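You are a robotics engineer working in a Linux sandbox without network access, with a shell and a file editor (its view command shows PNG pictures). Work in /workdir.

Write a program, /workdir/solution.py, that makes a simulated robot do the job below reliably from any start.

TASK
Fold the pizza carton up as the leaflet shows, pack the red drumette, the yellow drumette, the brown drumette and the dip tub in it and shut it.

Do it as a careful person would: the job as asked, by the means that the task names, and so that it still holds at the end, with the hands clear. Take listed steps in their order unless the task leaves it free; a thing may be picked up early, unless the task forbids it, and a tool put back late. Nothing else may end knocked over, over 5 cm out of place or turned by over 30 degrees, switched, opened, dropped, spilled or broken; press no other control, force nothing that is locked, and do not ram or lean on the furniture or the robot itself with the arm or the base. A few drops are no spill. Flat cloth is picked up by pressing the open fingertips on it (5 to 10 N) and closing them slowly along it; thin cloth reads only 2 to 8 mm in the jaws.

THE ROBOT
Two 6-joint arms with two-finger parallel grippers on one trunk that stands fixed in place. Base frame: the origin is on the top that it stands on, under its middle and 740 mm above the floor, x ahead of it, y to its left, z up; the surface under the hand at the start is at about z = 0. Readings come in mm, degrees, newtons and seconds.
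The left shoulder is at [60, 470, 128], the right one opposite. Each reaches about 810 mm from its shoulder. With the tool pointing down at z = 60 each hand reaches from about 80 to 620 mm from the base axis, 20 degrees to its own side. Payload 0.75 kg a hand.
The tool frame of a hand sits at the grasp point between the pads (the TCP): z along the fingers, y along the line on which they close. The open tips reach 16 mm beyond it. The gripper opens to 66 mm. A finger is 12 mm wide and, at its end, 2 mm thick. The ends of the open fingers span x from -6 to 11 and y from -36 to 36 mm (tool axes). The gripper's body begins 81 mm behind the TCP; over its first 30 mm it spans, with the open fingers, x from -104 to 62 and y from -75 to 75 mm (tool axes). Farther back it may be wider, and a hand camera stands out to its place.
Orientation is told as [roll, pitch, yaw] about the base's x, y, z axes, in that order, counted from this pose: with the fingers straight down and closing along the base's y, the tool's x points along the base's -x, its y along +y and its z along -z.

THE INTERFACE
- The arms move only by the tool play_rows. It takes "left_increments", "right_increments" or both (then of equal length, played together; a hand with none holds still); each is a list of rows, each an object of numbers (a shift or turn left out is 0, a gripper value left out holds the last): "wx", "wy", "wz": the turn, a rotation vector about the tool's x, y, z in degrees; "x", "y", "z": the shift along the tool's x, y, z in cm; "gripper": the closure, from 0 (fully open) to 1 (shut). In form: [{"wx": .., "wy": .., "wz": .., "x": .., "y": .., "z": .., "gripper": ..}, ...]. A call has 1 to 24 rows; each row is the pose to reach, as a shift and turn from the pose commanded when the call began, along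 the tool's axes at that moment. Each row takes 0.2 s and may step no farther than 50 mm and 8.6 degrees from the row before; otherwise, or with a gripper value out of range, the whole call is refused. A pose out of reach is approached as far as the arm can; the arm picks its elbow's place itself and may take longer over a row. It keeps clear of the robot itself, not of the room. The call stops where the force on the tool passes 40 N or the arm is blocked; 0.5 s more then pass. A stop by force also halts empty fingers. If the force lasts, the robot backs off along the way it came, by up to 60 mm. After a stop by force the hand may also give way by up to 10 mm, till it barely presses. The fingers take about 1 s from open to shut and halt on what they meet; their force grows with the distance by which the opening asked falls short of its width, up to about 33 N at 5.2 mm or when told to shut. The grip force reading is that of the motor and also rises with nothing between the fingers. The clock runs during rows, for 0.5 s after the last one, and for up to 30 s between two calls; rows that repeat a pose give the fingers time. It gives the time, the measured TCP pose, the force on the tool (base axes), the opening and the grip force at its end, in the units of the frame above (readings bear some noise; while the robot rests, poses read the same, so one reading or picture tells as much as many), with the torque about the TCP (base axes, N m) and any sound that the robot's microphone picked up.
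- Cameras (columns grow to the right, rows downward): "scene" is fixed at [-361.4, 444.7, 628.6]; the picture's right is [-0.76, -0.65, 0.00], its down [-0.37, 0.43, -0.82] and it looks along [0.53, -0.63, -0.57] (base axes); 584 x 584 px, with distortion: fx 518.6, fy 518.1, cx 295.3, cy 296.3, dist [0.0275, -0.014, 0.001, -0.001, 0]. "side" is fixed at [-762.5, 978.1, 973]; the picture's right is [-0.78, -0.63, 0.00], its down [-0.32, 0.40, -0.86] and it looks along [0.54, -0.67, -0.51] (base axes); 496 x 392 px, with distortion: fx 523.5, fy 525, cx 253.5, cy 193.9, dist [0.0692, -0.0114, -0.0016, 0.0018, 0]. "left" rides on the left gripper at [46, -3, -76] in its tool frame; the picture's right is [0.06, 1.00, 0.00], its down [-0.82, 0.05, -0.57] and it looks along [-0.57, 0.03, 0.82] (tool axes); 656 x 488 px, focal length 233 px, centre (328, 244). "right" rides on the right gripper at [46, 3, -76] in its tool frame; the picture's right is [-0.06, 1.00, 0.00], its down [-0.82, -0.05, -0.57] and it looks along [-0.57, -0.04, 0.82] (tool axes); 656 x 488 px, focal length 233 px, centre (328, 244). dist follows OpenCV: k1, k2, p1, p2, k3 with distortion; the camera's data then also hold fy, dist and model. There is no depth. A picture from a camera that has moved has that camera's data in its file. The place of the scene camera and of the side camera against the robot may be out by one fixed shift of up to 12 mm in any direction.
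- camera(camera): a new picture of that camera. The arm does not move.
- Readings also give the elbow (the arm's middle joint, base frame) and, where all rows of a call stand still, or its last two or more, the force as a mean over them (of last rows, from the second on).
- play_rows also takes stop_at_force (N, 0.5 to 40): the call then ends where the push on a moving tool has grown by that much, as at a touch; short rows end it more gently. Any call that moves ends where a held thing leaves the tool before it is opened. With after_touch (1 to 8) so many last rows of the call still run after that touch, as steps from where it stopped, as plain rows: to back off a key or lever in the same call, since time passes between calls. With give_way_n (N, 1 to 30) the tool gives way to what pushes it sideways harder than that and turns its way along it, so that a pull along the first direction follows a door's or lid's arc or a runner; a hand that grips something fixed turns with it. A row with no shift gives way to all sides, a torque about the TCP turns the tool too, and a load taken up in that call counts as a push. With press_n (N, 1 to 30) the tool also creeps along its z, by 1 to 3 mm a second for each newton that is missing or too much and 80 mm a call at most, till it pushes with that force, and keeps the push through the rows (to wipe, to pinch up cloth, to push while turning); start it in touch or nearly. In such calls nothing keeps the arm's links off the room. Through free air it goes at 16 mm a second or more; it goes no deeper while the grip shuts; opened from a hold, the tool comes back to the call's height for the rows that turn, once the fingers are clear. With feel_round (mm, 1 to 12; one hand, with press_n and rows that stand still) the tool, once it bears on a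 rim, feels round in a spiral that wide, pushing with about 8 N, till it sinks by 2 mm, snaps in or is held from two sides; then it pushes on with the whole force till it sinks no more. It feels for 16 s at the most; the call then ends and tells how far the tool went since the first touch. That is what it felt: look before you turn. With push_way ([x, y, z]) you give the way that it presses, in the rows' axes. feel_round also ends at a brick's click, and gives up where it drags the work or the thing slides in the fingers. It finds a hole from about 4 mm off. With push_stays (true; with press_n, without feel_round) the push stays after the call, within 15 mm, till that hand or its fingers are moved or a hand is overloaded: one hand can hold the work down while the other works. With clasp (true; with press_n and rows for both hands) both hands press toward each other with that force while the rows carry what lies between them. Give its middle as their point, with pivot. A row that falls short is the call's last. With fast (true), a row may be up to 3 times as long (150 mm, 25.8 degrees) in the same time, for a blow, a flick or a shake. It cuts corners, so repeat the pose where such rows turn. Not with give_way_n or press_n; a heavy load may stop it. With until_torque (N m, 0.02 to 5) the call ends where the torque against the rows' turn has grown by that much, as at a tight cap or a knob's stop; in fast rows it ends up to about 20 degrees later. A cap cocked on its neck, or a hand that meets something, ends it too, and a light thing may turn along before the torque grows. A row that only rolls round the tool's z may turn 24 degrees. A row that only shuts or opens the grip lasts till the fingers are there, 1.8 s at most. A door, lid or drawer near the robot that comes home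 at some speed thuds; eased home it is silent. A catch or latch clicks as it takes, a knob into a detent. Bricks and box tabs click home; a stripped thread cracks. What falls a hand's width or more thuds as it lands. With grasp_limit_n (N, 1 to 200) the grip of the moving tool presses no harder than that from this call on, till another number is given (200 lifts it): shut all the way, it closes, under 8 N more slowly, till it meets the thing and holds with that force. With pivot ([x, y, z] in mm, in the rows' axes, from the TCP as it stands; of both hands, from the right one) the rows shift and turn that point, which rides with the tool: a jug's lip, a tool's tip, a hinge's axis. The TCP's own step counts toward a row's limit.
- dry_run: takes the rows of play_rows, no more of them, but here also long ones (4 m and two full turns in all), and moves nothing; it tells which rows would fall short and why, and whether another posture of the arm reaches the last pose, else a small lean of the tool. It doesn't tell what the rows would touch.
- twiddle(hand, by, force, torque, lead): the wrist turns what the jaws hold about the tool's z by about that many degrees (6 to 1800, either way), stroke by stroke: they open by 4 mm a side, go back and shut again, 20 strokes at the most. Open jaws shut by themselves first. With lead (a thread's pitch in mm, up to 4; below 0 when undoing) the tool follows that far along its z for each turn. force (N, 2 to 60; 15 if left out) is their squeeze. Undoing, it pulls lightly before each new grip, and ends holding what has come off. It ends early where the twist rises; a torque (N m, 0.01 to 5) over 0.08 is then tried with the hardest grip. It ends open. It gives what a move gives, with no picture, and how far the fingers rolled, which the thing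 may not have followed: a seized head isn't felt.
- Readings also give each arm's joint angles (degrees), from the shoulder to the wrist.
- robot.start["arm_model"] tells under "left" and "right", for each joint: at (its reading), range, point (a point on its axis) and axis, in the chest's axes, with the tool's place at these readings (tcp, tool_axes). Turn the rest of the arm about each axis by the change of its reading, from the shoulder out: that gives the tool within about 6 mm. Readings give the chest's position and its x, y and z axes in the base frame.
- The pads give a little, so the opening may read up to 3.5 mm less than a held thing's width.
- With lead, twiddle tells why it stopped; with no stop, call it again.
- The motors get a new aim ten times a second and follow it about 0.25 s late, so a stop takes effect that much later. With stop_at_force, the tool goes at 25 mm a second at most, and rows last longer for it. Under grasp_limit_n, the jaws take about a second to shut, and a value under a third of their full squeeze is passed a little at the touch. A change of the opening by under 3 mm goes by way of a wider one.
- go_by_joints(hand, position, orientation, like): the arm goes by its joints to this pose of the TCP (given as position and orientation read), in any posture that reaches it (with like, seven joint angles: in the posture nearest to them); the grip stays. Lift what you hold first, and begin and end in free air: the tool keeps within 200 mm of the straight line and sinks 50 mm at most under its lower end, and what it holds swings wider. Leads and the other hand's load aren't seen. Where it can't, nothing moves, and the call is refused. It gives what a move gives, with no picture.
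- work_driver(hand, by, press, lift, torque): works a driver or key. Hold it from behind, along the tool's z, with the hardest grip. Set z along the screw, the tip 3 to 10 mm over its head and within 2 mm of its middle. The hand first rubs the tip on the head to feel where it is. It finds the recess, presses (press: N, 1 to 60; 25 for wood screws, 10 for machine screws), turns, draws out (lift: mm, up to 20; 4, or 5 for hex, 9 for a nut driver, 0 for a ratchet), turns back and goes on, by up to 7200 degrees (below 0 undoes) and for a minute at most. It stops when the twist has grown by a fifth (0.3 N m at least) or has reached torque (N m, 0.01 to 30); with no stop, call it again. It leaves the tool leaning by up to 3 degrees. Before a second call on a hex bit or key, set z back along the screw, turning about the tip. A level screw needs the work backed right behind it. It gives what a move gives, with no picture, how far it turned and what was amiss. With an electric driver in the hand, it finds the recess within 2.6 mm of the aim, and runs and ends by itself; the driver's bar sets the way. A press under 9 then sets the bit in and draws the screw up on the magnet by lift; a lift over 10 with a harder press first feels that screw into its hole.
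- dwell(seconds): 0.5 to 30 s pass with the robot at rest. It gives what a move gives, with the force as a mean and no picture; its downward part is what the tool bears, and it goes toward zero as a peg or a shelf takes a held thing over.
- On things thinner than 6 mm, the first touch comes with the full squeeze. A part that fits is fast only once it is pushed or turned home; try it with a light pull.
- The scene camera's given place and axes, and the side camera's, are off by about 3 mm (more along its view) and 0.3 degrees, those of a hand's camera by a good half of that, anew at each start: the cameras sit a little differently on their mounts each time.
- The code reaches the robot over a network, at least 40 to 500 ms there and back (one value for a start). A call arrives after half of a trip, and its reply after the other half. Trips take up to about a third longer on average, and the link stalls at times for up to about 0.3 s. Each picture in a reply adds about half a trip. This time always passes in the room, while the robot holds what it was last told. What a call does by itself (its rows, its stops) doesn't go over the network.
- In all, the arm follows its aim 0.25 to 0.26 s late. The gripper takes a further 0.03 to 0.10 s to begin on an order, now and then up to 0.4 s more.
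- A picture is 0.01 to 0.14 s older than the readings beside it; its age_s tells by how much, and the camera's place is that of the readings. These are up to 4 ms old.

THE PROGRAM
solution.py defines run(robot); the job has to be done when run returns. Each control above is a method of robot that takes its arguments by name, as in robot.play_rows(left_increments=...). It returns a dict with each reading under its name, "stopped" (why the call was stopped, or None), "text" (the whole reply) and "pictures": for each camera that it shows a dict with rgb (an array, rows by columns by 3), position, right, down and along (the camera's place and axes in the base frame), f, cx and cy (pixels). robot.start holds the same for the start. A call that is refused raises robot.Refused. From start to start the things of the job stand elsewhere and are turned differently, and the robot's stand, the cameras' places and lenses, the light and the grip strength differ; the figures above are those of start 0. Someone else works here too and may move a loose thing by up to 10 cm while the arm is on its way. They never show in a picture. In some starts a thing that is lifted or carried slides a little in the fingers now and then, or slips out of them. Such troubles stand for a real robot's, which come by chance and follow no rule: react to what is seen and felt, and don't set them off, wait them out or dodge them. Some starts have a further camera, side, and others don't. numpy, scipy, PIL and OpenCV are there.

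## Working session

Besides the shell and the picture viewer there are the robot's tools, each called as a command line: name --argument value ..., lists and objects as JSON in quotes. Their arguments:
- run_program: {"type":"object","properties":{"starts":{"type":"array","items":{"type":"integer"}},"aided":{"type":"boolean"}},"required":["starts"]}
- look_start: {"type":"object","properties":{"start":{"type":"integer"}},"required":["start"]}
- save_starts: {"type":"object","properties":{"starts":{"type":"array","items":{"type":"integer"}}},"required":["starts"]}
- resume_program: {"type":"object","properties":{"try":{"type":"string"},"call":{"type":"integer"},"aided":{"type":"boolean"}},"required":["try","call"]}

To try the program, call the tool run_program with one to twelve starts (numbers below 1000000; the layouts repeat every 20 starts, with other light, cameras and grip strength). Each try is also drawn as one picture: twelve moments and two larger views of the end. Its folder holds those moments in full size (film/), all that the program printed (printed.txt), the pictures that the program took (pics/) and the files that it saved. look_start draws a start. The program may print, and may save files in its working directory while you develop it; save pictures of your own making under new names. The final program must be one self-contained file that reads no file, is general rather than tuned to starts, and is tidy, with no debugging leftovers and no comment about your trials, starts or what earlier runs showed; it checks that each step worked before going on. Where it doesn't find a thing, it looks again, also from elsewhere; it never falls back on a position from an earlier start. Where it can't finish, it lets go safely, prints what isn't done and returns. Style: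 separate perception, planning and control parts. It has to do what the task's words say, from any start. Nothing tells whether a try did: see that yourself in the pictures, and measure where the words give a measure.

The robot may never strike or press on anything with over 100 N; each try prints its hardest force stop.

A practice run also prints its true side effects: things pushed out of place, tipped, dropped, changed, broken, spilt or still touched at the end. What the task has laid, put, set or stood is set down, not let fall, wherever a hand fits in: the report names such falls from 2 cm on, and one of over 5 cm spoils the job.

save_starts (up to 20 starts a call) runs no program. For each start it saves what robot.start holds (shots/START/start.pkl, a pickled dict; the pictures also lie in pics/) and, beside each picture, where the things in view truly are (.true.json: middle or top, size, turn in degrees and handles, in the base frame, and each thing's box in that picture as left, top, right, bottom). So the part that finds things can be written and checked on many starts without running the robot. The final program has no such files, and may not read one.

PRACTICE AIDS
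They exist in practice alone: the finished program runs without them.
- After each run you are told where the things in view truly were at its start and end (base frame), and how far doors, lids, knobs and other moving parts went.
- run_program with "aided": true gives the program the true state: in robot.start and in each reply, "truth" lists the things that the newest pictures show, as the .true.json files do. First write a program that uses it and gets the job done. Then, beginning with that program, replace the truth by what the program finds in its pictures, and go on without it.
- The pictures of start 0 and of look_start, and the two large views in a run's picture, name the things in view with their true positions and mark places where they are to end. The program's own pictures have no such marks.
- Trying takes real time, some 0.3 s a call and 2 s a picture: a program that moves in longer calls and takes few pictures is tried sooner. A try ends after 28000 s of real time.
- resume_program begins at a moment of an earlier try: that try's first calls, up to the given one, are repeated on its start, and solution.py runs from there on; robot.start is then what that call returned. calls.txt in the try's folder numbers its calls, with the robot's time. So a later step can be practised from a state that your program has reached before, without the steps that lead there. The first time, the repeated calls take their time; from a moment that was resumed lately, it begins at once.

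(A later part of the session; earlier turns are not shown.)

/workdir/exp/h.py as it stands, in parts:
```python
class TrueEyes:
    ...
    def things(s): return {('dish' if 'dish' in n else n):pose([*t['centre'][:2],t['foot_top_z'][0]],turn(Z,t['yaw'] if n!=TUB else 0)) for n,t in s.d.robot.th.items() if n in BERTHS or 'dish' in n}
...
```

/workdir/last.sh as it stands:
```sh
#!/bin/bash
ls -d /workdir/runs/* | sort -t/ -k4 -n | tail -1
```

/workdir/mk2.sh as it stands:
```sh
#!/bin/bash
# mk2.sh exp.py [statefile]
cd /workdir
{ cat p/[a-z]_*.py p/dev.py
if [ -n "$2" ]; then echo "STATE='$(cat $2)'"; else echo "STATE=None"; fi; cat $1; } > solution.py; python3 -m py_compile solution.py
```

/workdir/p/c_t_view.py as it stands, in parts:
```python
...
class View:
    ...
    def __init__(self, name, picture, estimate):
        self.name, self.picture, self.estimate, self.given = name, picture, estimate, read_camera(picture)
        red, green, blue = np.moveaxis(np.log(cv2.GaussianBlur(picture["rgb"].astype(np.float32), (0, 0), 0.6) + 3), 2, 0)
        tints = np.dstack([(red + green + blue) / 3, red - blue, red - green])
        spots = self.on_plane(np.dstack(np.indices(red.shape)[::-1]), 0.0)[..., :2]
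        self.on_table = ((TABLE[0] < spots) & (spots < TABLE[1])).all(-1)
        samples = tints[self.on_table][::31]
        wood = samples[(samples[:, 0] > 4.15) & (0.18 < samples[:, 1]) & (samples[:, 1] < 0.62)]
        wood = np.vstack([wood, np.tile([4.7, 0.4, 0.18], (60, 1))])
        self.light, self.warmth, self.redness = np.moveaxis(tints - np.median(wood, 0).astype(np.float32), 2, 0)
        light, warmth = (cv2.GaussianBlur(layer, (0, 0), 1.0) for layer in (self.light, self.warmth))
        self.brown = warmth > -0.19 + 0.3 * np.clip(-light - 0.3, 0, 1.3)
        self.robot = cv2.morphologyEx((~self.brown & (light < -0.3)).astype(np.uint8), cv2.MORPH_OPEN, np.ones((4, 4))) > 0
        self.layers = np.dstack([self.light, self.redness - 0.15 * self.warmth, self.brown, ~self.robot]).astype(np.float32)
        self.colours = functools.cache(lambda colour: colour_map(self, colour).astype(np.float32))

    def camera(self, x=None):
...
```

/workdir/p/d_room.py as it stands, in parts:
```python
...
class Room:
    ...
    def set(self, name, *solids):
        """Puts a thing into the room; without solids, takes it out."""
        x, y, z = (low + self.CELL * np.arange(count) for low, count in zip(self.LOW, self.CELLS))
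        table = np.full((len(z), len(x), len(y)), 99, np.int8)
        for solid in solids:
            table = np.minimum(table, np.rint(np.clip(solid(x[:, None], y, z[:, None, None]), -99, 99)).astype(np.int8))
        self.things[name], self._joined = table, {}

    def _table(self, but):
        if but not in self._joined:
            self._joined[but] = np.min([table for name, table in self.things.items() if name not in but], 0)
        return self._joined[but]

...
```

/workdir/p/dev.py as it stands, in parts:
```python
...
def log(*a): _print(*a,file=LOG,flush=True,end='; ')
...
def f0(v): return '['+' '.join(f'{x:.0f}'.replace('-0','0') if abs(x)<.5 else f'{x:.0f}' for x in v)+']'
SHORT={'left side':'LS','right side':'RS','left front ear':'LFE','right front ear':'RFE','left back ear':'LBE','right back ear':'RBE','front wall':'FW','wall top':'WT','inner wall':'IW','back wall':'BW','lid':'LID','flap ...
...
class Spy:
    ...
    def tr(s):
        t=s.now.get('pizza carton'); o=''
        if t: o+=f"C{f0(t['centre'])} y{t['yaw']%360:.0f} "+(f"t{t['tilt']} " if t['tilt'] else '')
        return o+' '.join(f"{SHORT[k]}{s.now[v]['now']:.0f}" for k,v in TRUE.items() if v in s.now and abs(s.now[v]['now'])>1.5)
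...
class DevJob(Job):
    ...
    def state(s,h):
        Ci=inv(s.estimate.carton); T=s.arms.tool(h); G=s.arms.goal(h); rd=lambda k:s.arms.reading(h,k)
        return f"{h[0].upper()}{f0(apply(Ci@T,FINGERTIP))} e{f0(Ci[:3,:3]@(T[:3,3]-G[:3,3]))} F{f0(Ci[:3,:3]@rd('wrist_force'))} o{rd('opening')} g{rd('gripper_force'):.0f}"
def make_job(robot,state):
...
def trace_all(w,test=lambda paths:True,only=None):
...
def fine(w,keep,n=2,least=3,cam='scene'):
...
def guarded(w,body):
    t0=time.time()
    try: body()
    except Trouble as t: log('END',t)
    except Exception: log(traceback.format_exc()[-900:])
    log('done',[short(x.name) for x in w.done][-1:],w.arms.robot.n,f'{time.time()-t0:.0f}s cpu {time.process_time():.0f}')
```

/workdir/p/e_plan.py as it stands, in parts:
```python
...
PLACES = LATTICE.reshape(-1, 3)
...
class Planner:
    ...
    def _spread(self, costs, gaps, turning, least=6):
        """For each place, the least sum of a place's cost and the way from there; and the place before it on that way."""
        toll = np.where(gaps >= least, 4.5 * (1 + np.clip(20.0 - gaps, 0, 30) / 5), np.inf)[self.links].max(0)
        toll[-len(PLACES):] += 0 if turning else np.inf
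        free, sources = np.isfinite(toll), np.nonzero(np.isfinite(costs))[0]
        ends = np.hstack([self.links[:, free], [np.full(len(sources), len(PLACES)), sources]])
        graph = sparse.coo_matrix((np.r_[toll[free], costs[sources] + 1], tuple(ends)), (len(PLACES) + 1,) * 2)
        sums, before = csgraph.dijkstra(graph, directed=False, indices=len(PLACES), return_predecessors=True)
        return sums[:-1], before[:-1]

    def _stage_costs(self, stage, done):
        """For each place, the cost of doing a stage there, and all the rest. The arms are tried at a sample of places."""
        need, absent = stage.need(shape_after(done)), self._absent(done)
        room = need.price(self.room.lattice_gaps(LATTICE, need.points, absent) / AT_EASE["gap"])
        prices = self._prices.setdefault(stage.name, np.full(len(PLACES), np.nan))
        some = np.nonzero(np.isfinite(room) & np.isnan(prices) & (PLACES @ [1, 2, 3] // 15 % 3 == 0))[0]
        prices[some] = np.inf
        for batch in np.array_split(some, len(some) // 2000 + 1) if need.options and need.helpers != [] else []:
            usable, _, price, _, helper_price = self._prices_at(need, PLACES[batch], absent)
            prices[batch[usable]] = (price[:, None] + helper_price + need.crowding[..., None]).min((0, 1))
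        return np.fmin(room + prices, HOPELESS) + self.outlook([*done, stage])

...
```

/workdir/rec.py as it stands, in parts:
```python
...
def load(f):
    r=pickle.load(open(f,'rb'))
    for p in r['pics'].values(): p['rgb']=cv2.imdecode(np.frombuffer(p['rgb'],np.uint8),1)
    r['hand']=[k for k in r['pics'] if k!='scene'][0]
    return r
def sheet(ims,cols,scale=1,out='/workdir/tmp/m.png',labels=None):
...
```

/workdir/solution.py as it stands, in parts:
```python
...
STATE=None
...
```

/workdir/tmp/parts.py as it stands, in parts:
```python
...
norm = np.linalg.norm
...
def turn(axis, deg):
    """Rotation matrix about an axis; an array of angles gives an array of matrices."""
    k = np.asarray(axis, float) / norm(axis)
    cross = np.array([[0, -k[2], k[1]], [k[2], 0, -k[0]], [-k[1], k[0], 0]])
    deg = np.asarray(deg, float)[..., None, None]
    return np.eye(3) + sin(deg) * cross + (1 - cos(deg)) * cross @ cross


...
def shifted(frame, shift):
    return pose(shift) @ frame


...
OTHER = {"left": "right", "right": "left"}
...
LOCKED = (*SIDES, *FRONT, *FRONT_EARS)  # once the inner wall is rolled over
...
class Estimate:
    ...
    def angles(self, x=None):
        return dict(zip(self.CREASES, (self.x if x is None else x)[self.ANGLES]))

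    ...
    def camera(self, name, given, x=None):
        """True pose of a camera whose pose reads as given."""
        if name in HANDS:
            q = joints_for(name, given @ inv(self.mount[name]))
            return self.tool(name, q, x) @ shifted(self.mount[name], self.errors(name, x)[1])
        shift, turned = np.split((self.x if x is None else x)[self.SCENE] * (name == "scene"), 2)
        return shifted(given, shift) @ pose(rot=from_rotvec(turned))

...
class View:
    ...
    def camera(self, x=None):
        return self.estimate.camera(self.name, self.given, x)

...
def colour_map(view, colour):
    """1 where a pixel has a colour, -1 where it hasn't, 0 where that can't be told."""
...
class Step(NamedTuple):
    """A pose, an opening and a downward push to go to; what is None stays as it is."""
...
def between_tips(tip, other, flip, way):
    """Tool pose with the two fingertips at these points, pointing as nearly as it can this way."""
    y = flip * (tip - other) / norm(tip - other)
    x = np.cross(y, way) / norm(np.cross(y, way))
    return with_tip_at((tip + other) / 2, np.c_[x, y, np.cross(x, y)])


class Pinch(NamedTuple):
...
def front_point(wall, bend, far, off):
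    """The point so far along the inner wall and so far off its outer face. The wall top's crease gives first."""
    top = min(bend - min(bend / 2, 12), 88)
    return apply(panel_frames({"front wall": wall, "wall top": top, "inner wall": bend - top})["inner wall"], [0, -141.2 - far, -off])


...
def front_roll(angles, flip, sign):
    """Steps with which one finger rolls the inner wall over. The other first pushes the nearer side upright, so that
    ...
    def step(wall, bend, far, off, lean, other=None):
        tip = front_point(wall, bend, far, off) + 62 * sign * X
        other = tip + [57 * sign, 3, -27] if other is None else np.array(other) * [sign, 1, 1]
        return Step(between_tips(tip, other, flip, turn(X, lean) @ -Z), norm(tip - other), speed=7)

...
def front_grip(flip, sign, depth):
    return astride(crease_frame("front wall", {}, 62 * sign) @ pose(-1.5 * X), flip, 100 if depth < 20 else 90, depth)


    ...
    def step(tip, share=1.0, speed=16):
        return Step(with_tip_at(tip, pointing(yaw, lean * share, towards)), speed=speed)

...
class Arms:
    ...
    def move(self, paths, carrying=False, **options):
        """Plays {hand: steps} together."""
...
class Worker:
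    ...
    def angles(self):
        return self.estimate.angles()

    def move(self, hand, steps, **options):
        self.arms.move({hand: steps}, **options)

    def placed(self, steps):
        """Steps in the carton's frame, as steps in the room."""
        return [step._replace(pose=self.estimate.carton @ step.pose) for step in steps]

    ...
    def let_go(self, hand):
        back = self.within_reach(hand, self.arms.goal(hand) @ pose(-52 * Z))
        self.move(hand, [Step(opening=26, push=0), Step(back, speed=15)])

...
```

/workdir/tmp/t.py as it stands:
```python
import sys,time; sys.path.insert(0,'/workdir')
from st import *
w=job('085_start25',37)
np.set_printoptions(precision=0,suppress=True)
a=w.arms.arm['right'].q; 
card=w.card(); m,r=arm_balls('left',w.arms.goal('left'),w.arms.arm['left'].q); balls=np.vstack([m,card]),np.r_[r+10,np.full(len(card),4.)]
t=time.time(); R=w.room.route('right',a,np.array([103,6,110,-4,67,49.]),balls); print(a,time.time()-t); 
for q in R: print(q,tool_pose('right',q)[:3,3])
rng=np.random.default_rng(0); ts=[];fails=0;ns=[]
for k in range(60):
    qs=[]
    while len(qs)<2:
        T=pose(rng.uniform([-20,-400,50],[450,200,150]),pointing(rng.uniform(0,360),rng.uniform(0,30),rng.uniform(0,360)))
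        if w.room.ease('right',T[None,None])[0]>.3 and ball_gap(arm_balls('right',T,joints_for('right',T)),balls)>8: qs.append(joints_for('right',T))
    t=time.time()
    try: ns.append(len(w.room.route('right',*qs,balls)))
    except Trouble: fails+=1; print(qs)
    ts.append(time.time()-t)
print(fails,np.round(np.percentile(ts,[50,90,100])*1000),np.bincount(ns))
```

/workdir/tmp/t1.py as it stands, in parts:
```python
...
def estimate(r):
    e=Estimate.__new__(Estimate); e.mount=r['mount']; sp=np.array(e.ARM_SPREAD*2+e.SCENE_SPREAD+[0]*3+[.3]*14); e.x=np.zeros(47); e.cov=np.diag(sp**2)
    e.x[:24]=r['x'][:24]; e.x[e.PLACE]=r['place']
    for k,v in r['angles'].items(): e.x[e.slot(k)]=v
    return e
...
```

```bash
cd /workdir && for d in 42 45 46 47 48 49 50; do echo == $d; cat runs/086_start$d/log.txt | cut -c1-2600; echo; done
```

```text
== 42
lea[6 -5 -1] dip[2 -15 0] red[4 -7 -0] yel[4 -8 2] bro[4 1 5] dis[5 -6 0]; 21 dip[5 -4 0]; 23 dip[6 -4 0]; 30 dip[6 -6 0]; r[1,20]; 46 LS12; 58 LS28; 70 LS37; 80 LS70; >[195 -115 175]; r[-1,20]; 106 RS9; 118 RS26; 131 RS38; 140 RS69; >[180 -100 175]; l[0,0]RS; 160 LS68(62) LFE77; l[90,20]LS 0.69; 174 RFE71; l[-1,0,58]RS; 182 RS89; 191 FW51 WT24 RS67; >[210 -100 140]; l[1,1]LS; 206 LS87 LFE72(88); 215 FW91(67) WT-20(47)? IW104? RS83 RFE81? LS90(82)? LFE90? 45s; 219 FW87(48) WT128? IW93? RS82(72) RFE85(75) LS66 LFE89(76); 223 FW90(48) RS88(72) LS90(71) LFE90(76) q0.8 71s; lNone; 226 FW89(48) WT90 RS90(72) RFE90(75) LS90(71) LFE90(76) q0.6 38s; PRINT tabs: the carton isn't seen; 232 FW90(50) RS90(71) RFE90(75) LS89(70) LFE90(75) LBE-12(-1) q0.6 47s; 235 FW90(50) RS91(71) RFE90(75) LS65 LFE90(75) LBE-13(-1) q0.7 48s; 239 FW91(50) RS91(70) RFE90(75) LS90(70) LFE90(76) q0.6 41s; 242 FW90(50) RS90(70) RFE90(75) LS90(70) LFE90(76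) q0.6 33s; 250 FW82(50) RS90(70) RFE80 LS90(70) LFE90(75) LBE-13(-1) q0.6 46s; END tabs: no success in 3 tries; done ['IW'] 250 2109s cpu 541; 

== 45
lea[4 -4 0] dip[4 -4 0] red[4 -3 2] yel[1 -2 -6] bro dis; 21 dip[-6 -1 0]; 23 dip[-8 -2 0]; 30 dip[-4 -5 0]; r[-1,-20]; 45 RS11; 57 RS25; 69 RS37; 79 RS71; >[135 -190 145]; r[1,20]; 103 LS14; 115 LS29; 127 LS40; 138 LS68; >[135 -175 140]; l[45,0]LS; PRINT right front ear: stopped in row 14 (right hand): force 46 N ; 160 RFE26; l[-45,0]LS; 174 RFE74; >[120 -175 160]; l[-45,20]RS; 195 LFE69; l[-1,42,58]RS 0.69; 203 RS90; 212 FW50 WT21 RS70; >[135 -160 205]; l[-1,-1]RS; 228 RS87 RFE78(85); 237 FW87 WT87? IW105? RFE90? LS90 LFE89 26s; 241 IW90; rNone; ! 246 click, click; r[0,0]FW; 255 FW94; 265 RBE83; r[-90,0]FW; 280 LBE85; >[210 -145 185]; r[1,25]; >[225 -145 180]; r[1,25]; PRINT left wing: stopped in row 3 (right hand): force 45 N ; 382 LW12; 394 LW26; >[240 -145 175]; r[1,25]; 414 LW40; 425 LW66; 438 LW93; >[255 -130 180]; r[1,0] 0.62; 474 FL11; 490 FL27; 507 FL40; >[255 -100 180]; r[1,-25]; 530 RW11; r[-1,0]; 546 RW26; 558 RW39; 568 FL48(40) RW69; 570 FL48(40); 582 FL48(40) RW94; >[285 -115 175]; r[1,50]res; 598 FL40; 605 BW29; r[0] 0.44; 608 red[2 -6 0]; 610 red[1 -6 0]; 618 red; l[0] 0.44; 622 yel; 624 yel; 632 yel[-1 -6 -0]; 634 bro[3 -6 -0]; 636 bro[3 -7 -2]; 644 bro; 646 dip; 648 dip; 656 dip; >[255 -115 180]; r[40,180,25,130]; 677 BW92 LID57 FL61(52); 686 LID91 FL88?; done ['LID'] 688 2742s cpu 288; 

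== 46
lea dip red[-6 5 8] yel[18 21 74] bro dis; 21 dip; 23 dip; 30 dip; r[1,20] 0.44; r[1,-20] 0.50; 61 LS11; 74 LS29; 89 LS40; 99 LS69; >[105 -205 185] 0.36; r[-1,50] 0.30; 120 RS11; r[-1,20] 0.31; 132 RS28; 141 LS63(69); >[120 -205 185] 0.62; PRINT right side: no hand can move the carton; 143 LS62(69); PRINT right side: no hand can move the carton; 145 LS62(69); PRINT right side: no hand can move the carton; 147 LS63(69); PRINT right side: no hand can move the carton; 149 LS63(69); PRINT right side: no hand can move the carton; PRINT right side: no hand can move the carton; 153 LS62(69); PRINT right side: no hand can move the carton; 155 LS62(69); PRINT right side: no hand can move the carton; 157 LS61(69); PRINT right side: no hand can move the carton; 159 LS62(69); END right side: no success in 12 tries; done ['LS'] 159 1163s cpu 184; 

== 47
lea[73 237 -57] dip red[6 4 3] yel[7 0 -2] bro[6 1 -2] dis[7 1 -3]; 33 dip; 35 dip; 42 dip; >[180 -145 175]; 51 err[45 -9 1] surprise[-24 -12 -9]; r[-1,20]; 55 err[44 -9 0]; 71 RS9(0) err[44 -8 0] q0.9 32s; 74 RS10(0) err[45 -9 0]; 82 RS11(0) err[45 -9 1] q1.0 30s; 85 RS6(0) err[45 -9 1]; 93 RS7(0) err[46 -8 0]; 96 RS9(0) err[45 -9 0]; 103 err[45 -9 1]; 106 RS6(0) err[45 -8 1]; 113 err[45 -9 0]; 116 err[45 -9 0]; 123 err[45 -9 1]; 126 err[45 -9 1]; 142 err[45 -8 0]; 145 err[45 -8 0]; 162 err[46 -8 1]; 165 err[46 -8 1]; 183 err[46 -9 0]; 186 err[46 -9 0]; 203 err[46 -8 1]; 206 err[46 -8 1]; 222 err[45 -9 0]; 225 err[45 -9 0]; 241 err[45 -8 0]; END right side: no success in 12 tries; done [] 241 1644s cpu 303; 

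== 48
! 9 row 17 (row 17: the arm would meet the robot's body; short by 3.0 mm a; lea[6 1 0] dip red yel bro dis[5 2 1]; 25 dip; 27 dip; 34 dip; 36 dis; PRINT moving the dish: the left hand can't reach; 40 dis; 49 dis[8 -30 1]; 52 dis; 59 dis; >[60 -145 177]; PRINT left side: stopped in row 9 (right hand): force 43 N ; >[150 -190 177]; 81 surprise[-107 -77 0]; >[75 -175 177]; 90 surprise[-8 -21 -1]; r[1,20]; 119 LS24; 131 LS37; 140 LS69; >[195 -100 170]; r[-1,20]; 161 RS10; 175 RS26; 187 RS37; 196 RS70; l[45,20]RS; 204 RS77; 209 RS70 RFE76; l[-45,20]RS; 218 RS77; 223 RS70 LFE66; l[-1,-42,58]RS; 231 RS90; 240 FW54 WT19 RS70; >[195 -115 140]; l[1,1]LS 0.44; 256 LS85 LFE71(87); PRINT inner wall: stopped in row 1 (left hand): force 49 N ; 270 WT21(28)? LS69; 278 WT34? IW-5(1)?; >[195 -115 140]; 281 IW-5(1)?; 286 WT36(28)? IW-7(1)?; l[1,1]LS 0.56; 288 IW-7(1)?; 293 WT37(28)? IW-11(1)? LS88 LFE70(88); 302 FW68 WT81? IW102? RS84 RFE85? LFE90? 36s; 307 FW91(51) WT90 IW130 RS89(72) RFE96(80) LS89(75) LFE81 q0.9 41s; rNone; 310 FW87(51) IW89 RS90(72) RFE90(80) LS74 LFE93(76) q0.9 33s; 314 FW90(48) RS90(70) RFE90(76) LS90(72) LFE90(73) q0.8; 317 FW89(48) IW123 RS71 RFE89(76) LS89(72) LFE82(73); 321 FW85(43) LS89(72) 41s; 324 FW80(43) RS89(70) RFE91(78) LS69 LFE72 q1.0 42s; 334 FW92(37) WT99 IW90 RS90(70) RFE92(78) LS89(70) LFE89(68) q0.8 29s; END tabs: no success in 3 tries; done ['IW'] 334 2591s cpu 631; 

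== 49
lea[11 2 1] dip[-9 -1 0] red[1 8 -18] yel[-14 3 30] bro[-5 -10 -2] dis[-5 -8 0]; 21 dip; 23 dip[-5 -2 0]; 30 dip[-5 2 0]; r[1,20] 0.44; 45 LS9; 58 LS28; >[150 65 177]; 69 surprise[-42 -99 7]; r[1,-50] 0.56; 81 LS37; >[135 50 183]; 91 surprise[-21 -45 0] 31s; >[135 65 183]; 99 surprise[-6 -24 -1]; l[-1,50]; 108 LS68; >[210 110 120]; l[1,20]; 129 RS11; 141 RS28; 153 RS39; 162 RS69; l[-90,0]LS; 175 RFE74; >[210 125 105]; 178 LS62(68); 183 LS60(68); l[90,20]LS 0.45; 197 LFE74; l[1,42,58]LS; 206 LS90; 215 FW47 WT22(15) LS62(68); >[210 140 50]; r[-1,-1]RS; 232 RS86 RFE73(87) LS69; 241 FW89 WT80? IW100? RFE90? LS89 LFE90? 36s; 245 WT90 IW90; lNone; ! 248 click, click; l[-90,0]LS; 268 RBE85; >[210 125 5]; l[-90,0]FW; 291 LBE85; l[-1,-25]; 310 RW12; 323 RW23; >[240 125 5]; l[-1,0]; 345 RW36; 356 RW69; l[-1,-25]; 372 RW92; >[270 125 0]; l[-1,0]; 416 FL10; 431 FL24; 447 FL35; 460 FL45; l[1,0] 0.62; 479 FL43(50) LW7?; 494 FL44(50) LW25; 496 FL44(50); 508 FL42(50) LW39; 510 FL42(50); 520 FL42(50) LW67; 522 FL42(50); 535 FL42(50) LW95; >[285 110 0]; l[-1,-50]res; 558 BW27; r[0]; 561 red; 563 red; 571 red[-4 -3 2]; 573 yel; 575 yel; 577 yel; 586 yel; 588 bro; 590 bro; 599 bro; l[0]; 603 dip[-5 3 0]; 605 dip[-5 3 0]; 613 dip; l[-40,0,25,50]; 617 FL51; 627 BW94 LID52(59) FL51(60); 636 BW99(88) LID95 FL47(87)? RBE83(89); done ['LID'] 639 2936s cpu 377; 

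== 50
7 err[-11 4 -1]; 9 err[-10 4 -1]; lea dip[-7 3 0] red[-5 0 -5] yel[1 5 2] bro[-5 2 -2] dis[-4 3 -2]; 21 dip[-6 2 0]; 23 dip[-6 3 0]; 30 dip; >[135 -190 149]; r[-1,20]; 55 RS8; 67 RS25; 79 RS38; 90 RS69; r[1,20] 0.62; 105 LS12; 117 LS29; 129 LS41; 139 LS69; >[150 -175 145]; l[45,0]LS; 158 RFE73; >[150 -175 165]; l[-45,20]RS; 179 LFE71; l[-1,42,58]LS; 189 LS88; 198 FW47 WT21 LS63; >[195 -130 140]; l[1,1]LS 0.44; 214 LS86? LFE67(87); 223 FW102(69) WT80? IW99? RS84(69) RFE92(81)? LS88(68)? LFE80 surprise[-33 -48 13] q0.9 57s; rNone; 231 FW88(50) WT91 IW92 RS89(68) RFE90(72) LS89(66) LFE90(69) q0.6 36s; 241 FW94(50) RS90(68) RFE90(72) LS90(66) LFE90(69) q0.6 30s; 244 FW93(50) RS90(68) RFE91(72) LS90(66) LFE90(69) q0.6 32s; PRINT tabs: the carton isn't seen; 256 FW93(50) RS90(68) RFE89(72) LS90(66) LFE90(69) q0.6 25s; PRINT tabs: the carton isn't seen; 268 FW89(50) RS92(68) RFE90(72) LS90(66) LFE90(69) q1.0 29s; END tabs: no success in 3 tries; done ['IW'] 268 2199s cpu 490; 
```

```bash
cd /workdir && python3 - <<'E'
p='p/d_room.py'; s=open(p).read()
s=s.replace('''        for solid in solids:
            table = np.minimum(table, np.rint(np.clip(solid(x[:, None], y, z[:, None, None]), -99, 99)).astype(np.int8))
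''','''        for solid, layers in itertools.product(solids, np.array_split(np.arange(len(z)), 11)):
            table[layers] = np.clip(np.rint(solid(x[:, None], y, z[layers, None, None])), -99, table[layers])
''')
s=s.replace('''        if but not in self._joined:
            self._joined[but] = np.min([table for name, table in self.things.items() if name not in but], 0)
        return self._joined[but]''','''        names = frozenset(self.things).difference(but)
        if names not in self._joined:
            self._joined[names] = functools.reduce(np.minimum, map(self.things.get, names))
        return self._joined[names]''')
open(p,'w').write(s)
p='p/c_t_view.py'; s=open(p).read()
s=s.replace('''        self.colours = functools.cache(lambda colour: colour_map(self, colour).astype(np.float32))
''','''        self._colours = {}

    def colours(self, colour):
        if colour not in self._colours:
            self._colours[colour] = colour_map(self, colour).astype(np.float32)
        return self._colours[colour]
''')
open(p,'w').write(s)
p='p/e_plan.py'; s=open(p).read()
s=s.replace("return sums[:-1], before[:-1]","return sums[:-1].astype(np.float32), before[:-1]").replace("np.full(len(PLACES), np.nan))","np.full(len(PLACES), np.nan, np.float32))").replace("len(some) // 2000 + 1","len(some) // 1000 + 1")
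open(p,'w').write(s)
E
OMP_NUM_THREADS=1 python3 tmp/t.py | tr '\n' ' '; cat rec.py; cat show.py | head -30; grep -n "l\[\|r\[" runs/084_start*/log.txt | grep -o "start[0-9]*\|[lr]\[-\?1, \?-\?1\][^;]*;[^;]*;[^;]*;" | head -20
```

```text
0 [10, 10] import [90, 88] room [113, 99] eyes [174, 174] leaflet [175, 175] dip tub [177, 177] red drumette [177, 177] yellow drumette [179, 179] brown drumette [187, 187] dish [200, 200] blank [226, 193] planner [200, 200] cost [283, 283] plan [286, 286] tub [286, 286] dish [304, 304] viewpoint [304, 304] fit [304, 304] views [338, 331] import pickle,glob,numpy as np,cv2
def recs(run): return sorted(glob.glob(f'/workdir/runs/{run}/rec_*.pkl'))
def load(f):
    r=pickle.load(open(f,'rb'))
    for p in r['pics'].values(): p['rgb']=cv2.imdecode(np.frombuffer(p['rgb'],np.uint8),1)
    r['hand']=[k for k in r['pics'] if k!='scene'][0]
    return r
def sheet(ims,cols,scale=1,out='/workdir/tmp/m.png',labels=None):
    ims=[cv2.resize(np.clip(i,0,255).astype(np.uint8),None,fx=scale,fy=scale,interpolation=cv2.INTER_AREA if scale<1 else cv2.INTER_CUBIC) for i in ims]
    h=max(i.shape[0] for i in ims); w=max(i.shape[1] for i in ims); rows=(len(ims)+cols-1)//cols
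    W=np.zeros((rows*h,cols*w,3),np.uint8)
    for k,i in enumerate(ims):
        if i.ndim==2: i=np.dstack([i]*3)
        i=np.ascontiguousarray(i)
        if labels: cv2.putText(i,str(labels[k]),(3,13),0,.45,(255,255,0),1)
        W[k//cols*h:k//cols*h+i.shape[0],k%cols*w:k%cols*w+i.shape[1]]=i
    cv2.imwrite(out,W[:,:,::-1])
from ov import *
import sys
res=pickle.load(open('tmp/track.pkl','rb')); ims=[]
for a in sys.argv[1:]:
    st,n=a.split('@'); o=[o for run,out,t in res if run.endswith('start'+st) for o in out if o['n']==int(n)][0]; r=load(o['f']); e=estimate(r); e.x=o['x']
    ims+=[overlay(View(r['hand'],r['pics'][r['hand']],e),o['T'],1.1),overlay(View('scene',r['pics']['scene'],e),o['T'],1.4)]
sheet(ims,2)
start13
r[1,-1] RS ; 289 RS90 RFE87; 298 LS83 RS83 LFE85 FW68 WT47 IW59;
r[1,-1] RS ; 361 RS90 RFE88; PRINT inner wall: stopped in row 4 (right hand): force 41 N ;
start15
l[-1,-1] RS ; 530 RS90 RFE86; 539 LS89 LFE90 FW90 WT78 IW101;
start19
start6
l[-1,1] LS 0.37; 257 LS89 LFE86; 266 RS89 RFE90 FW90 WT78 IW101;
start9
r[-1,-1] RS 0.44; 488 RS89 RFE86; 497 LS88 LFE90 FW90 WT77 IW102;
```

```bash
cd /workdir && sed -i "s/    r\['hand'\]=.*/    r['hand']=([k for k in r['pics'] if k!='scene']+['scene'])[0]/" rec.py && cat > vw.py <<'E'
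# vw.py run n[:cam] ... -> tmp/m.png  (scene pictures are cropped round the carton)
import sys; from rec import *
run=sys.argv[1]; ims=[]; labs=[]
for a in sys.argv[2:]:
    if '_' in a: run=a; continue
    n,_,cam=a.partition(':'); r=load(f'/workdir/runs/{run}/rec_{int(n):04d}.pkl')
    for k,p in r['pics'].items():
        if cam and k[0]!=cam: continue
        im=p['rgb']
        if k=='scene':
            d=np.array([*r['place'][:2],25])-p['position']; u=p['cx']+p['f']*(d@p['right'])/(d@p['along']); v=p['cy']+p['f']*(d@p['down'])/(d@p['along'])
            u,v=int(np.clip(u-122,0,584-244)),int(np.clip(v-92,0,584-184)); im=cv2.resize(im[v:v+184,u:u+244],(656,488),interpolation=cv2.INTER_CUBIC)
        ims.append(im); labs.append(f'{run[-2:]} {n} {k}')
sheet(ims,3 if len(ims)>4 else 2,0.75,labels=labs)
E
python3 vw.py 086_start50 214 223 086_start42 206 215; sed -n '205,224p' runs/086_start50/calls.txt | tr '\n' ' '
```

```text
205 452.7 s play_rows 206 452.9 s camera 207 453.3 s camera 208 455.9 s play_rows 209 456.1 s camera 210 459.6 s play_rows 211 461.7 s play_rows 212 467.0 s play_rows 213 467.2 s camera 214 467.6 s camera 215 474.8 s play_rows 216 476.1 s play_rows 217 480.5 s play_rows 218 483.0 s play_rows 219 484.9 s play_rows 220 488.5 s play_rows 221 490.2 s play_rows 222 490.4 s camera 223 490.8 s camera 224 526.4 s play_rows 
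```

View /workdir/tmp/m.png

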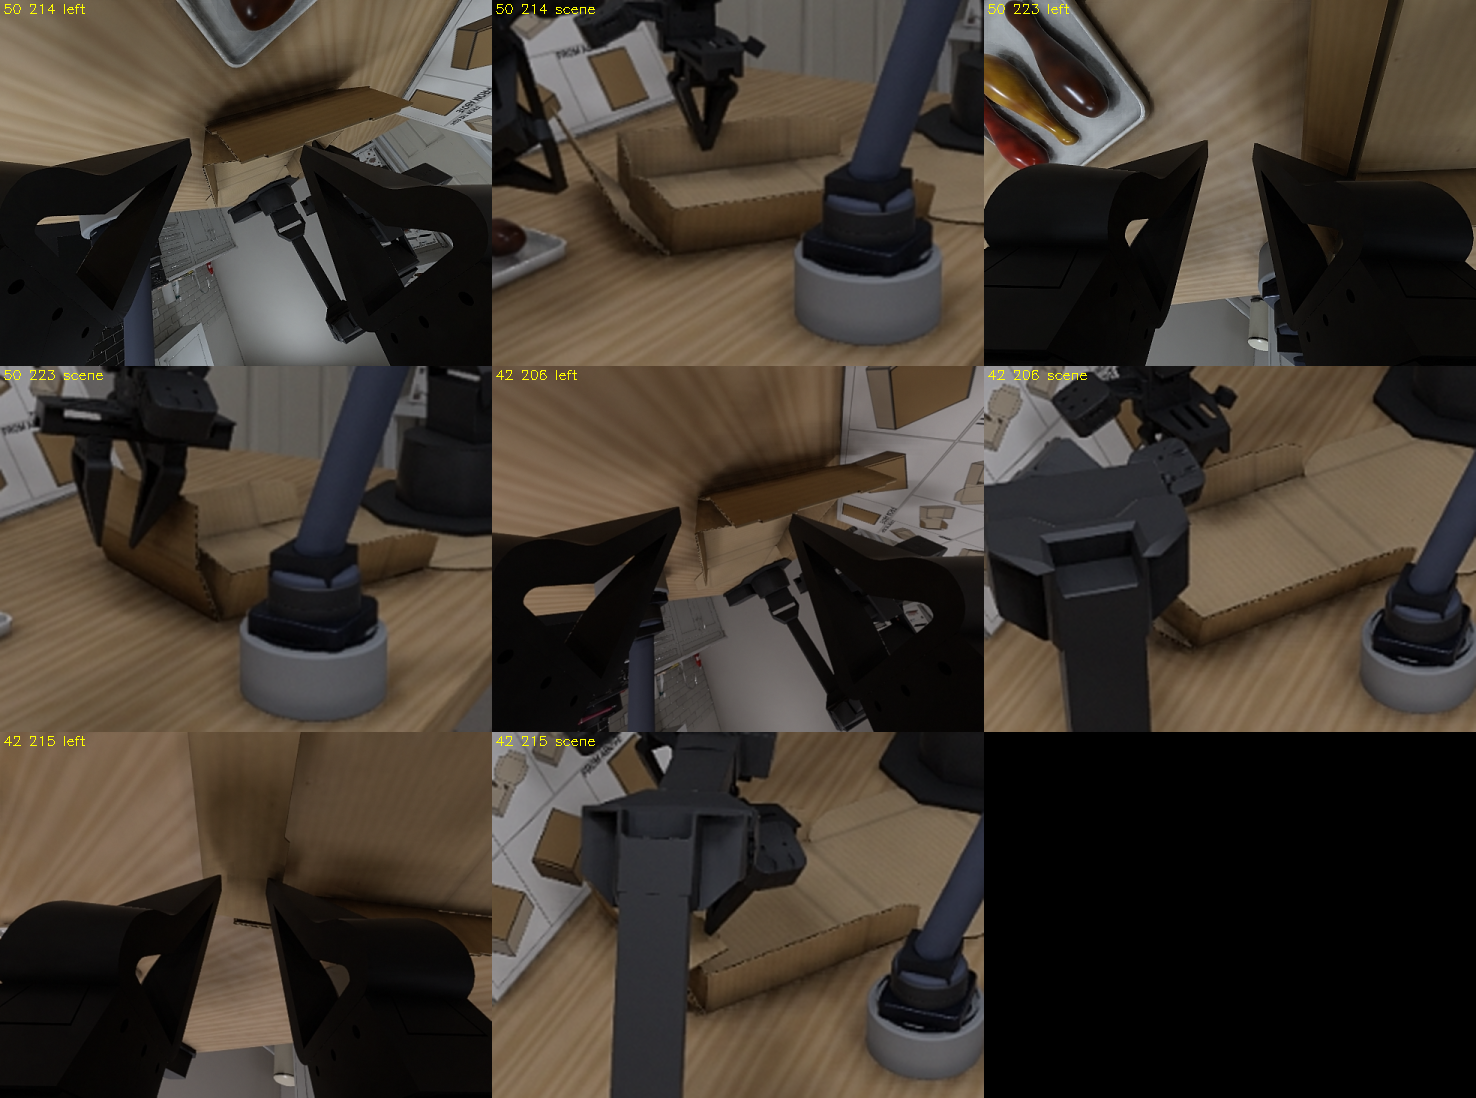

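```bash
cd /workdir && cat > exp/r1.py <<'E'
def run(robot):
    w=make_job(robot,STATE); hand,how='left',(1,1)
    def body():
        log(w.arms.robot.tr(),w.state('right'),'est',f0(w.estimate.place),*[f'{SHORT[k]}{w.angles[k]:.0f}' for k in LOCKED])
        fine(w,('FW','WT','IW','LS','RS','LFE','RFE','C'),n=2,least=2)
        steps = w.placed(front_roll(w.angles, *how))
        w.arms.arm[hand].bearing = how[0]
        w.move(hand, steps[:7] + [Step()]); log(w.state('right'))
        w.move(hand, [step._replace(push=6) for step in steps[7:13]]); log(w.state('right'))
        w.move(hand, [step._replace(push=6, speed=4) for step in steps[13:]]); log(w.state('right'))
        w.move(hand, [Step(w.estimate.carton @ front_grip(*how, 8), 8, 0, speed=3), Step(opening=0), Step(), Step()], grasp_limit_n=200)
    guarded(w,body)
E
./mk2.sh exp/r1.py runs/086_start42/state_206.txt
```

```text
(no output)
```

resume_program --try "086_start42" --call 206 --aided true

```text
start 42: the program ran to its end; ended at 452 s after 22 calls; force stops 0; side effects: wing box front is still touched; wing box inner is still touched; wing box left side is still touched; picture: runs/087_start42/film.png
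truly, at the start (base frame, mm): pizza carton middle [94.0, -240.0, 2.0], turned -162.0 degrees; red drumette middle [275.0, 386.0, 18.0], turned -31.0 degrees; pizza carton inside top [95.0, -241.0, 3.0], turned -162.0 degrees; yellow drumette middle [246.0, 331.0, 19.0], turned 151.0 degrees; brown drumette middle [219.0, 276.0, 18.0], turned -23.0 degrees; dip tub middle [238.0, 18.0, 17.0], turned -55.0 degrees; pizza carton left lid wing middle [261.0, -417.0, 2.0], turned to 0.0 degrees (shut 90.0, open 0.0); oblong dish middle [247.0, 331.0, 6.0], turned -27.0 degrees; pizza carton lid flap middle [190.0, -542.0, 2.0], turned to 0.0 degrees (shut 90.0, open 0.0); pizza carton left back ear middle [238.0, -310.0, 2.0], turned to 0.0 degrees (shut 90.0, open 0.0); pizza carton lid middle [160.0, -446.0, 2.0], turned to 0.0 degrees (shut 90.0, open 0.0); leaflet middle [452.0, -141.0, 133.0], turned -93.0 degrees; pizza carton back wall middle [128.0, -345.0, 2.0], turned to -0.0 degrees (shut 90.0, open 0.0); pizza carton left side middle [205.0, -205.0, 2.0], turned to 0.0 degrees (shut 90.0, open 0.0)
truly, at the end (base frame, mm): pizza carton middle [208.0, -100.0, 2.0], turned 140.0 degrees; red drumette middle [275.0, 386.0, 18.0], turned -31.0 degrees; pizza carton inside top [207.0, -101.0, 3.0], turned 140.0 degrees; yellow drumette middle [246.0, 331.0, 19.0], turned 151.0 degrees; brown drumette middle [219.0, 276.0, 18.0], turned -23.0 degrees; dip tub middle [418.0, 180.0, 17.0], turned -55.0 degrees; pizza carton right front ear middle [213.0, 4.0, 26.0], turned to 90.0 degrees (shut 90.0, open 0.0); pizza carton left side middle [278.0, -158.0, 26.0], turned to 91.5 degrees (shut 90.0, open 0.0); pizza carton inner wall middle [260.0, -38.0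, 28.0], turned to 111.0 degrees (shut 90.0, open 0.0); pizza carton front wall middle [264.0, -33.0, 26.0], turned to 90.5 degrees (shut 90.0, open 0.0); pizza carton wall top middle [261.0, -36.0, 51.0], turned to 69.0 degrees (shut 90.0, open 0.0); pizza carton right side middle [138.0, -41.0, 26.0], turned to 88.7 degrees (shut 90.0, open 0.0); pizza carton left front ear middle [309.0, -75.0, 25.0], turned to 90.0 degrees (shut 90.0, open 0.0); pizza carton left back ear middle [208.0, -243.0, 25.0], turned to -0.6 degrees (shut 90.0, open 0.0); pizza carton back wall middle [138.0, -185.0, 2.0], turned to 0.1 degrees (shut 90.0, open 0.0); leaflet middle [452.0, -141.0, 133.0], turned -93.0 degrees
truly, parts that move: pizza carton left lid wing turns from 90 (shut) to 0 (open) degrees: 0 at the start, 0 to 1.4 on the way, 1.4 at the end; pizza carton lid flap turns from 90 (shut) to 0 (open) degrees: 0 at the start, 0 to 0 on the way, 0 at the end; pizza carton left back ear turns from 90 (shut) to 0 (open) degrees: 0 at the start, -0.7 to 0 on the way, -0.6 at the end; pizza carton lid turns from 90 (shut) to 0 (open) degrees: 0 at the start, -0.2 to 0.2 on the way, -0.1 at the end; pizza carton back wall turns from 90 (shut) to 0 (open) degrees: -0 at the start, -0.3 to 1.3 on the way, 0.1 at the end; pizza carton left side turns from 90 (shut) to 0 (open) degrees: 0 at the start, 0 to 132.9 on the way, 91.5 at the end; pizza carton right side turns from 90 (shut) to 0 (open) degrees: 0 at the start, 0 to 131.4 on the way, 88.7 at the end; pizza carton front wall turns from 90 (shut) to 0 (open) degrees: -0 at the start, -0 to 97.6 on the way, 90.5 at the end
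```

```bash
cd /workdir; cat $(./last.sh)/log.txt | tr ';' '\n'; ls $(./last.sh)/pics | head -30
```

```text
C[207 -97 2] y140 LS90 RS69 LFE87 RFE68 FW47 WT18 R[-91 1 28] e[1 2 2] F[-1 3 -0] o1.8 g32 est [210 -98 140] RS69 LS87 FW47 WT23 IW-0 RFE66 LFE72
 208 L[92 -162 43] e[1 -3 0] F[-2 -1 2] o62.5 g0 | C[207_-96 LS90 RS69 LFE87 RFE68 FW47 WT18
 210 L[91 -109 53] e[1 -1 -2] F[4 -3 0] o62.5 g0 | C[207_-97 LS90 RS64 LFE89 RFE79 FW70 WT21 IW2
 212 L[87 -70 52] e[-4 -6 3] F[4 -9 4] o62.9 g1 | C[203_-102 LS90 RS65 LFE90 RFE102 FW91 WT34 IW5
 214 L[78 -66 52] e[1 -3 2] F[7 -6 6] o39.9 g4 | C[206_-106 LS92 RS91 LFE90 RFE90 FW90 WT39 IW6
 R[-95 1 27] e[-3 2 1] F[-6 5 0] o2.2 g33
 216 L[78 -62 48] e[1 -5 8] F[19 -15 19] o34.8 g5 | C[207_-108 LS92 RS89 LFE90 RFE90 FW90 WT70 IW19
 218 L[78 -69 49] e[-4 -1 15] F[9 -6 18] o50.2 g0 | C[207_-108 LS92 RS88 LFE90 RFE90 FW90 WT72 IW20
 220 L[65 -78 49] e[-4 0 16] F[7 -7 18] o45.8 g0 | C[207_-108 LS92 RS88 LFE90 RFE90 FW89 WT75 IW25
 R[-97 2 26] e[-6 3 1] F[-5 4 3] o2.3 g33
 222 L[64 -71 17] e[2 2 -3] F[5 -2 4] o36.8 g1 | C[208_-98 LS91 RS90 LFE90 RFE90 FW90 WT98 IW42
 224 L[64 -77 9] e[2 1 -2] F[5 -2 6] o29.2 g1 | C[209_-97 LS91 RS90 LFE90 RFE90 FW90 WT98 IW58
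 R[-92 1 26] e[-1 2 1] F[-1 1 1] o1.9 g33
 226 L[64 -83 10] e[2 0 1] F[9 -6 2] o10.3 g28 | C[208_-100 LS92 RS89 LFE90 RFE90 FW90 WT69 IW111
 228 L[64 -83 10] e[2 0 1] F[8 -7 4] o10.2 g31 | C[208_-100 LS92 RS89 LFE90 RFE90 FW90 WT69 IW111
 done ['FW'] 228 57s cpu 6
 241_scene.json
241_scene.png
243_scene.json
243_scene.png
245_scene.json
245_scene.png
247_scene.json
247_scene.png
249_scene.json
249_scene.png
251_scene.json
251_scene.png
253_scene.json
253_scene.png
255_scene.json
255_scene.png
257_scene.json
257_scene.png
259_scene.json
259_scene.png
261_scene.json
261_scene.png
263_scene.json
263_scene.png
```

```bash
cd /workdir && cat > exp/r2.py <<'E'
def front_roll(angles, flip, sign):
    def step(wall, bend, far, off, lean, other=None):
        tip = front_point(wall, bend, far, off) + 62 * sign * X
        other = tip + [57 * sign, 3, -27] if other is None else np.array(other) * [sign, 1, 1]
        return Step(between_tips(tip, other, flip, turn(X, lean) @ -Z), norm(tip - other), speed=7)

    wall, bend = angles["front wall"], angles["wall top"] + angles["inner wall"]
    touch = step(wall, bend, 30, 6, np.clip(70 - 0.6 * (wall + bend), 14, 38))
    return [touch._replace(pose=shifted(touch.pose, [0, -30, 50]), speed=25),
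            touch._replace(pose=shifted(touch.pose, [0, -24, 0]), speed=15), touch,
            step(65, bend + 10, 32, 3, 14), step(78, 56, 33, 2, 6), step(89, 72, 33, 1, 0),
            step(89, 74, 33, 1, 0, (92, -56, 38)), step(90, 88, 34, 0, 0, (92, -56, 37)), step(90, 104, 35, 0, 0, (92, -56, 34)),
            step(90, 120, 35, 2, 0, (94, -60, 30)), step(90, 122, 35, 2, 0, (103, -82, 30)), step(90, 123, 35, 1, 0, (95, -100, 30)),
            step(90, 125, 35, 1, 0, (77, -99, 30)), step(90, 135, 37, 1, 0, (63, -93, 26)), step(90, 144, 39, 1, 0, (62, -91, 20)),
            step(90, 152, 41, 1, 0, (62, -91, 16)), step(90, 160, 41, 1, 0, (62, -92, 15))]
def run(robot):
    w=make_job(robot,STATE); hand,how='left',(1,1)
    def body():
        w.arms.robot.camera(camera='scene')
        trace_all(w,only=('FW','WT','IW','RS','RFE','C','y'))
        steps = w.placed(front_roll(w.angles, *how))
        w.arms.arm[hand].bearing = how[0]
        w.move(hand, steps[:6]); w.move(hand, [steps[6],Step()])
        w.move(hand, [step._replace(push=10) for step in steps[7:10]])
        w.move(hand, [step._replace(push=10) for step in steps[10:13]])
        w.move(hand, [step._replace(push=6, speed=4) for step in steps[13:]])
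        w.move(hand, [Step(w.estimate.carton @ front_grip(*how, 11), 8, 6, speed=3), Step(opening=0), Step(), Step()], grasp_limit_n=200)
        w.arms.arm[hand].bearing = 0
        for p in (14,22,30,38): w.move(hand,[Step(push=p),Step()])
        w.move(hand,[Step(opening=26),Step(push=0)]); w.let_go(hand)
        w.let_go(OTHER[hand])
    guarded(w,body)
E
./mk2.sh exp/r2.py runs/086_start42/state_206.txt
```

```text
(no output)
```

resume_program --try "086_start42" --call 206 --aided true

```text
start 42: the program ran to its end; ended at 456 s after 14 calls; force stops 1, the hardest at 44 N; side effects: wing box is still touched; wing box inner is still touched; wing box left side is still touched; picture: runs/088_start42/film.png
truly, at the start (base frame, mm): pizza carton middle [94.0, -240.0, 2.0], turned -162.0 degrees; red drumette middle [275.0, 386.0, 18.0], turned -31.0 degrees; pizza carton inside top [95.0, -241.0, 3.0], turned -162.0 degrees; yellow drumette middle [246.0, 331.0, 19.0], turned 151.0 degrees; brown drumette middle [219.0, 276.0, 18.0], turned -23.0 degrees; dip tub middle [238.0, 18.0, 17.0], turned -55.0 degrees; pizza carton left lid wing middle [261.0, -417.0, 2.0], turned to 0.0 degrees (shut 90.0, open 0.0); oblong dish middle [247.0, 331.0, 6.0], turned -27.0 degrees; pizza carton lid flap middle [190.0, -542.0, 2.0], turned to 0.0 degrees (shut 90.0, open 0.0); pizza carton left back ear middle [238.0, -310.0, 2.0], turned to 0.0 degrees (shut 90.0, open 0.0); pizza carton lid middle [160.0, -446.0, 2.0], turned to 0.0 degrees (shut 90.0, open 0.0); leaflet middle [452.0, -141.0, 133.0], turned -93.0 degrees; pizza carton back wall middle [128.0, -345.0, 2.0], turned to -0.0 degrees (shut 90.0, open 0.0); pizza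 carton left side middle [205.0, -205.0, 2.0], turned to 0.0 degrees (shut 90.0, open 0.0)
truly, at the end (base frame, mm): pizza carton middle [209.0, -99.0, 2.0], turned 140.0 degrees; red drumette middle [275.0, 386.0, 18.0], turned -31.0 degrees; pizza carton inside top [208.0, -100.0, 3.0], turned 140.0 degrees; yellow drumette middle [246.0, 331.0, 19.0], turned 151.0 degrees; brown drumette middle [219.0, 276.0, 18.0], turned -23.0 degrees; dip tub middle [418.0, 180.0, 17.0], turned -55.0 degrees; pizza carton right front ear middle [214.0, 5.0, 26.0], turned to 89.6 degrees (shut 90.0, open 0.0); pizza carton left side middle [278.0, -157.0, 26.0], turned to 91.5 degrees (shut 90.0, open 0.0); pizza carton front wall middle [264.0, -33.0, 26.0], turned to 89.7 degrees (shut 90.0, open 0.0); pizza carton inner wall middle [260.0, -38.0, 28.0], turned to 104.4 degrees (shut 90.0, open 0.0); pizza carton wall top middle [262.0, -35.0, 50.0], turned to 75.2 degrees (shut 90.0, open 0.0); pizza carton left front ear middle [310.0, -75.0, 25.0], turned to 89.6 degrees (shut 90.0, open 0.0); pizza carton right side middle [138.0, -40.0, 26.0], turned to 88.5 degrees (shut 90.0, open 0.0); pizza carton left back ear middle [208.0, -242.0, 25.0], turned to -0.6 degrees (shut 90.0, open 0.0); pizza carton back wall middle [138.0, -184.0, 2.0], turned to 0.0 degrees (shut 90.0, open 0.0); leaflet middle [452.0, -141.0, 133.0], turned -93.0 degrees
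truly, parts that move: pizza carton left lid wing turns from 90 (shut) to 0 (open) degrees: 0 at the start, 0 to 0 on the way, 0 at the end; pizza carton lid flap turns from 90 (shut) to 0 (open) degrees: 0 at the start, 0 to 0 on the way, 0 at the end; pizza carton left back ear turns from 90 (shut) to 0 (open) degrees: 0 at the start, -0.6 to 0 on the way, -0.6 at the end; pizza carton lid turns from 90 (shut) to 0 (open) degrees: 0 at the start, 0 to 0 on the way, 0 at the end; pizza carton back wall turns from 90 (shut) to 0 (open) degrees: -0 at the start, -0 to 0.1 on the way, 0 at the end; pizza carton left side turns from 90 (shut) to 0 (open) degrees: 0 at the start, 0 to 91.6 on the way, 91.5 at the end; pizza carton left front ear turns from 90 (shut) to 0 (open) degrees: 87.2 at the start, 87.2 to 90.2 on the way, 89.6 at the end; pizza carton right front ear turns from 90 (shut) to 0 (open) degrees: 68.4 at the start, 68.4 to 111.6 on the way, 89.6 at the end
```

```bash
cd /workdir; cat $(./last.sh)/log.txt | tr ';' '\n'
```

```text
209 L[88 -55 56] e[-3 -5 3] F[4 -7 4] o62.6 g1 p0 | C[205_-100 y142 RS67 RFE112 FW91 WT48 IW11
 210 L[76 -54 57] e[-1 -1 5] F[3 1 3] o41.2 g3 p0 | C[207_-102 y142 RS92 RFE90 FW90 WT53 IW10
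 211 L[84 -54 22] e[5 0 -10] F[4 0 3] o34.7 g0 p10 | C[208_-97 y139 RS90 RFE90 FW90 WT97 IW35
 212 L[75 -75 22] e[5 -1 -9] F[5 -3 2] o51.9 g0 p10 | C[208_-95 y139 RS90 RFE90 FW90 WT97 IW36
 214 L[64 -78 10] e[2 -1 -4] F[6 -3 3] o28.0 g3 p6 | C[209_-96 y139 RS90 RFE90 FW90 WT98 IW60
 215 L[64 -84 10] e[2 -1 -2] F[7 -5 4] o10.5 g31 p6 | C[209_-99 y140 RS89 RFE90 FW90 WT69 IW111
 216 L[64 -84 10] e[2 -1 -3] F[6 -6 12] o10.6 g32 p14 | C[209_-100 y140 RS89 RFE90 FW90 WT70 IW110
 217 L[64 -84 10] e[2 -1 -3] F[6 -6 17] o10.6 g32 p22 | C[209_-100 y140 RS89 RFE90 FW90 WT70 IW110
 218 L[64 -84 10] e[1 -1 -2] F[-1 -1 27] o10.6 g32 p30 | C[209_-100 y140 RS89 RFE90 FW90 WT70 IW110
 219 L[64 -84 10] e[1 -1 -3] F[1 -1 28] o10.6 g32 p38 | C[209_-100 y140 RS89 RFE90 FW90 WT71 IW109
 220 L[65 -87 6] e[0 0 0] F[-2 2 1] o17.4 g0 p0 | C[209_-99 y140 RS88 RFE90 FW90 WT75 IW104
 END stopped in row 1 (left hand): the force on the tool passed its limit at 44 N (the readings are from after the stop)
 the commanded pose is now the measured one
 done ['FW'] 220 43s cpu 6
 
```

```bash
cd /workdir && python3 - <<'E'
s=open('exp/r2.py').read()
i=s.index("        w.move(hand, steps[:6])")
s=s[:i]+'''        w.move(hand, steps[:7]+[Step()])
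        w.move(hand, [step._replace(push=5) for step in steps[7:13]]+[step._replace(push=4, speed=4) for step in steps[13:]])
        for o in (21,17,13.5,10): w.move(hand, [Step(w.estimate.carton @ front_grip(*how, 11), o, 5, speed=3),Step(),Step()], grasp_limit_n=200)
        w.move(hand, [Step(opening=0), Step(), Step()])
        w.arms.arm[hand].bearing = 0
        w.move(hand,[Step(push=16),Step()])
        for g in (20,14,10,7,4): w.move(hand,[Step(),Step(),Step()],grasp_limit_n=g)
        w.move(hand,[Step(opening=20),Step(push=0)]); w.let_go(hand)
        w.let_go(OTHER[hand])
    guarded(w,body)
'''
open('exp/r2.py','w').write(s)
E
./mk2.sh exp/r2.py runs/086_start42/state_206.txt
```

```text
(no output)
```

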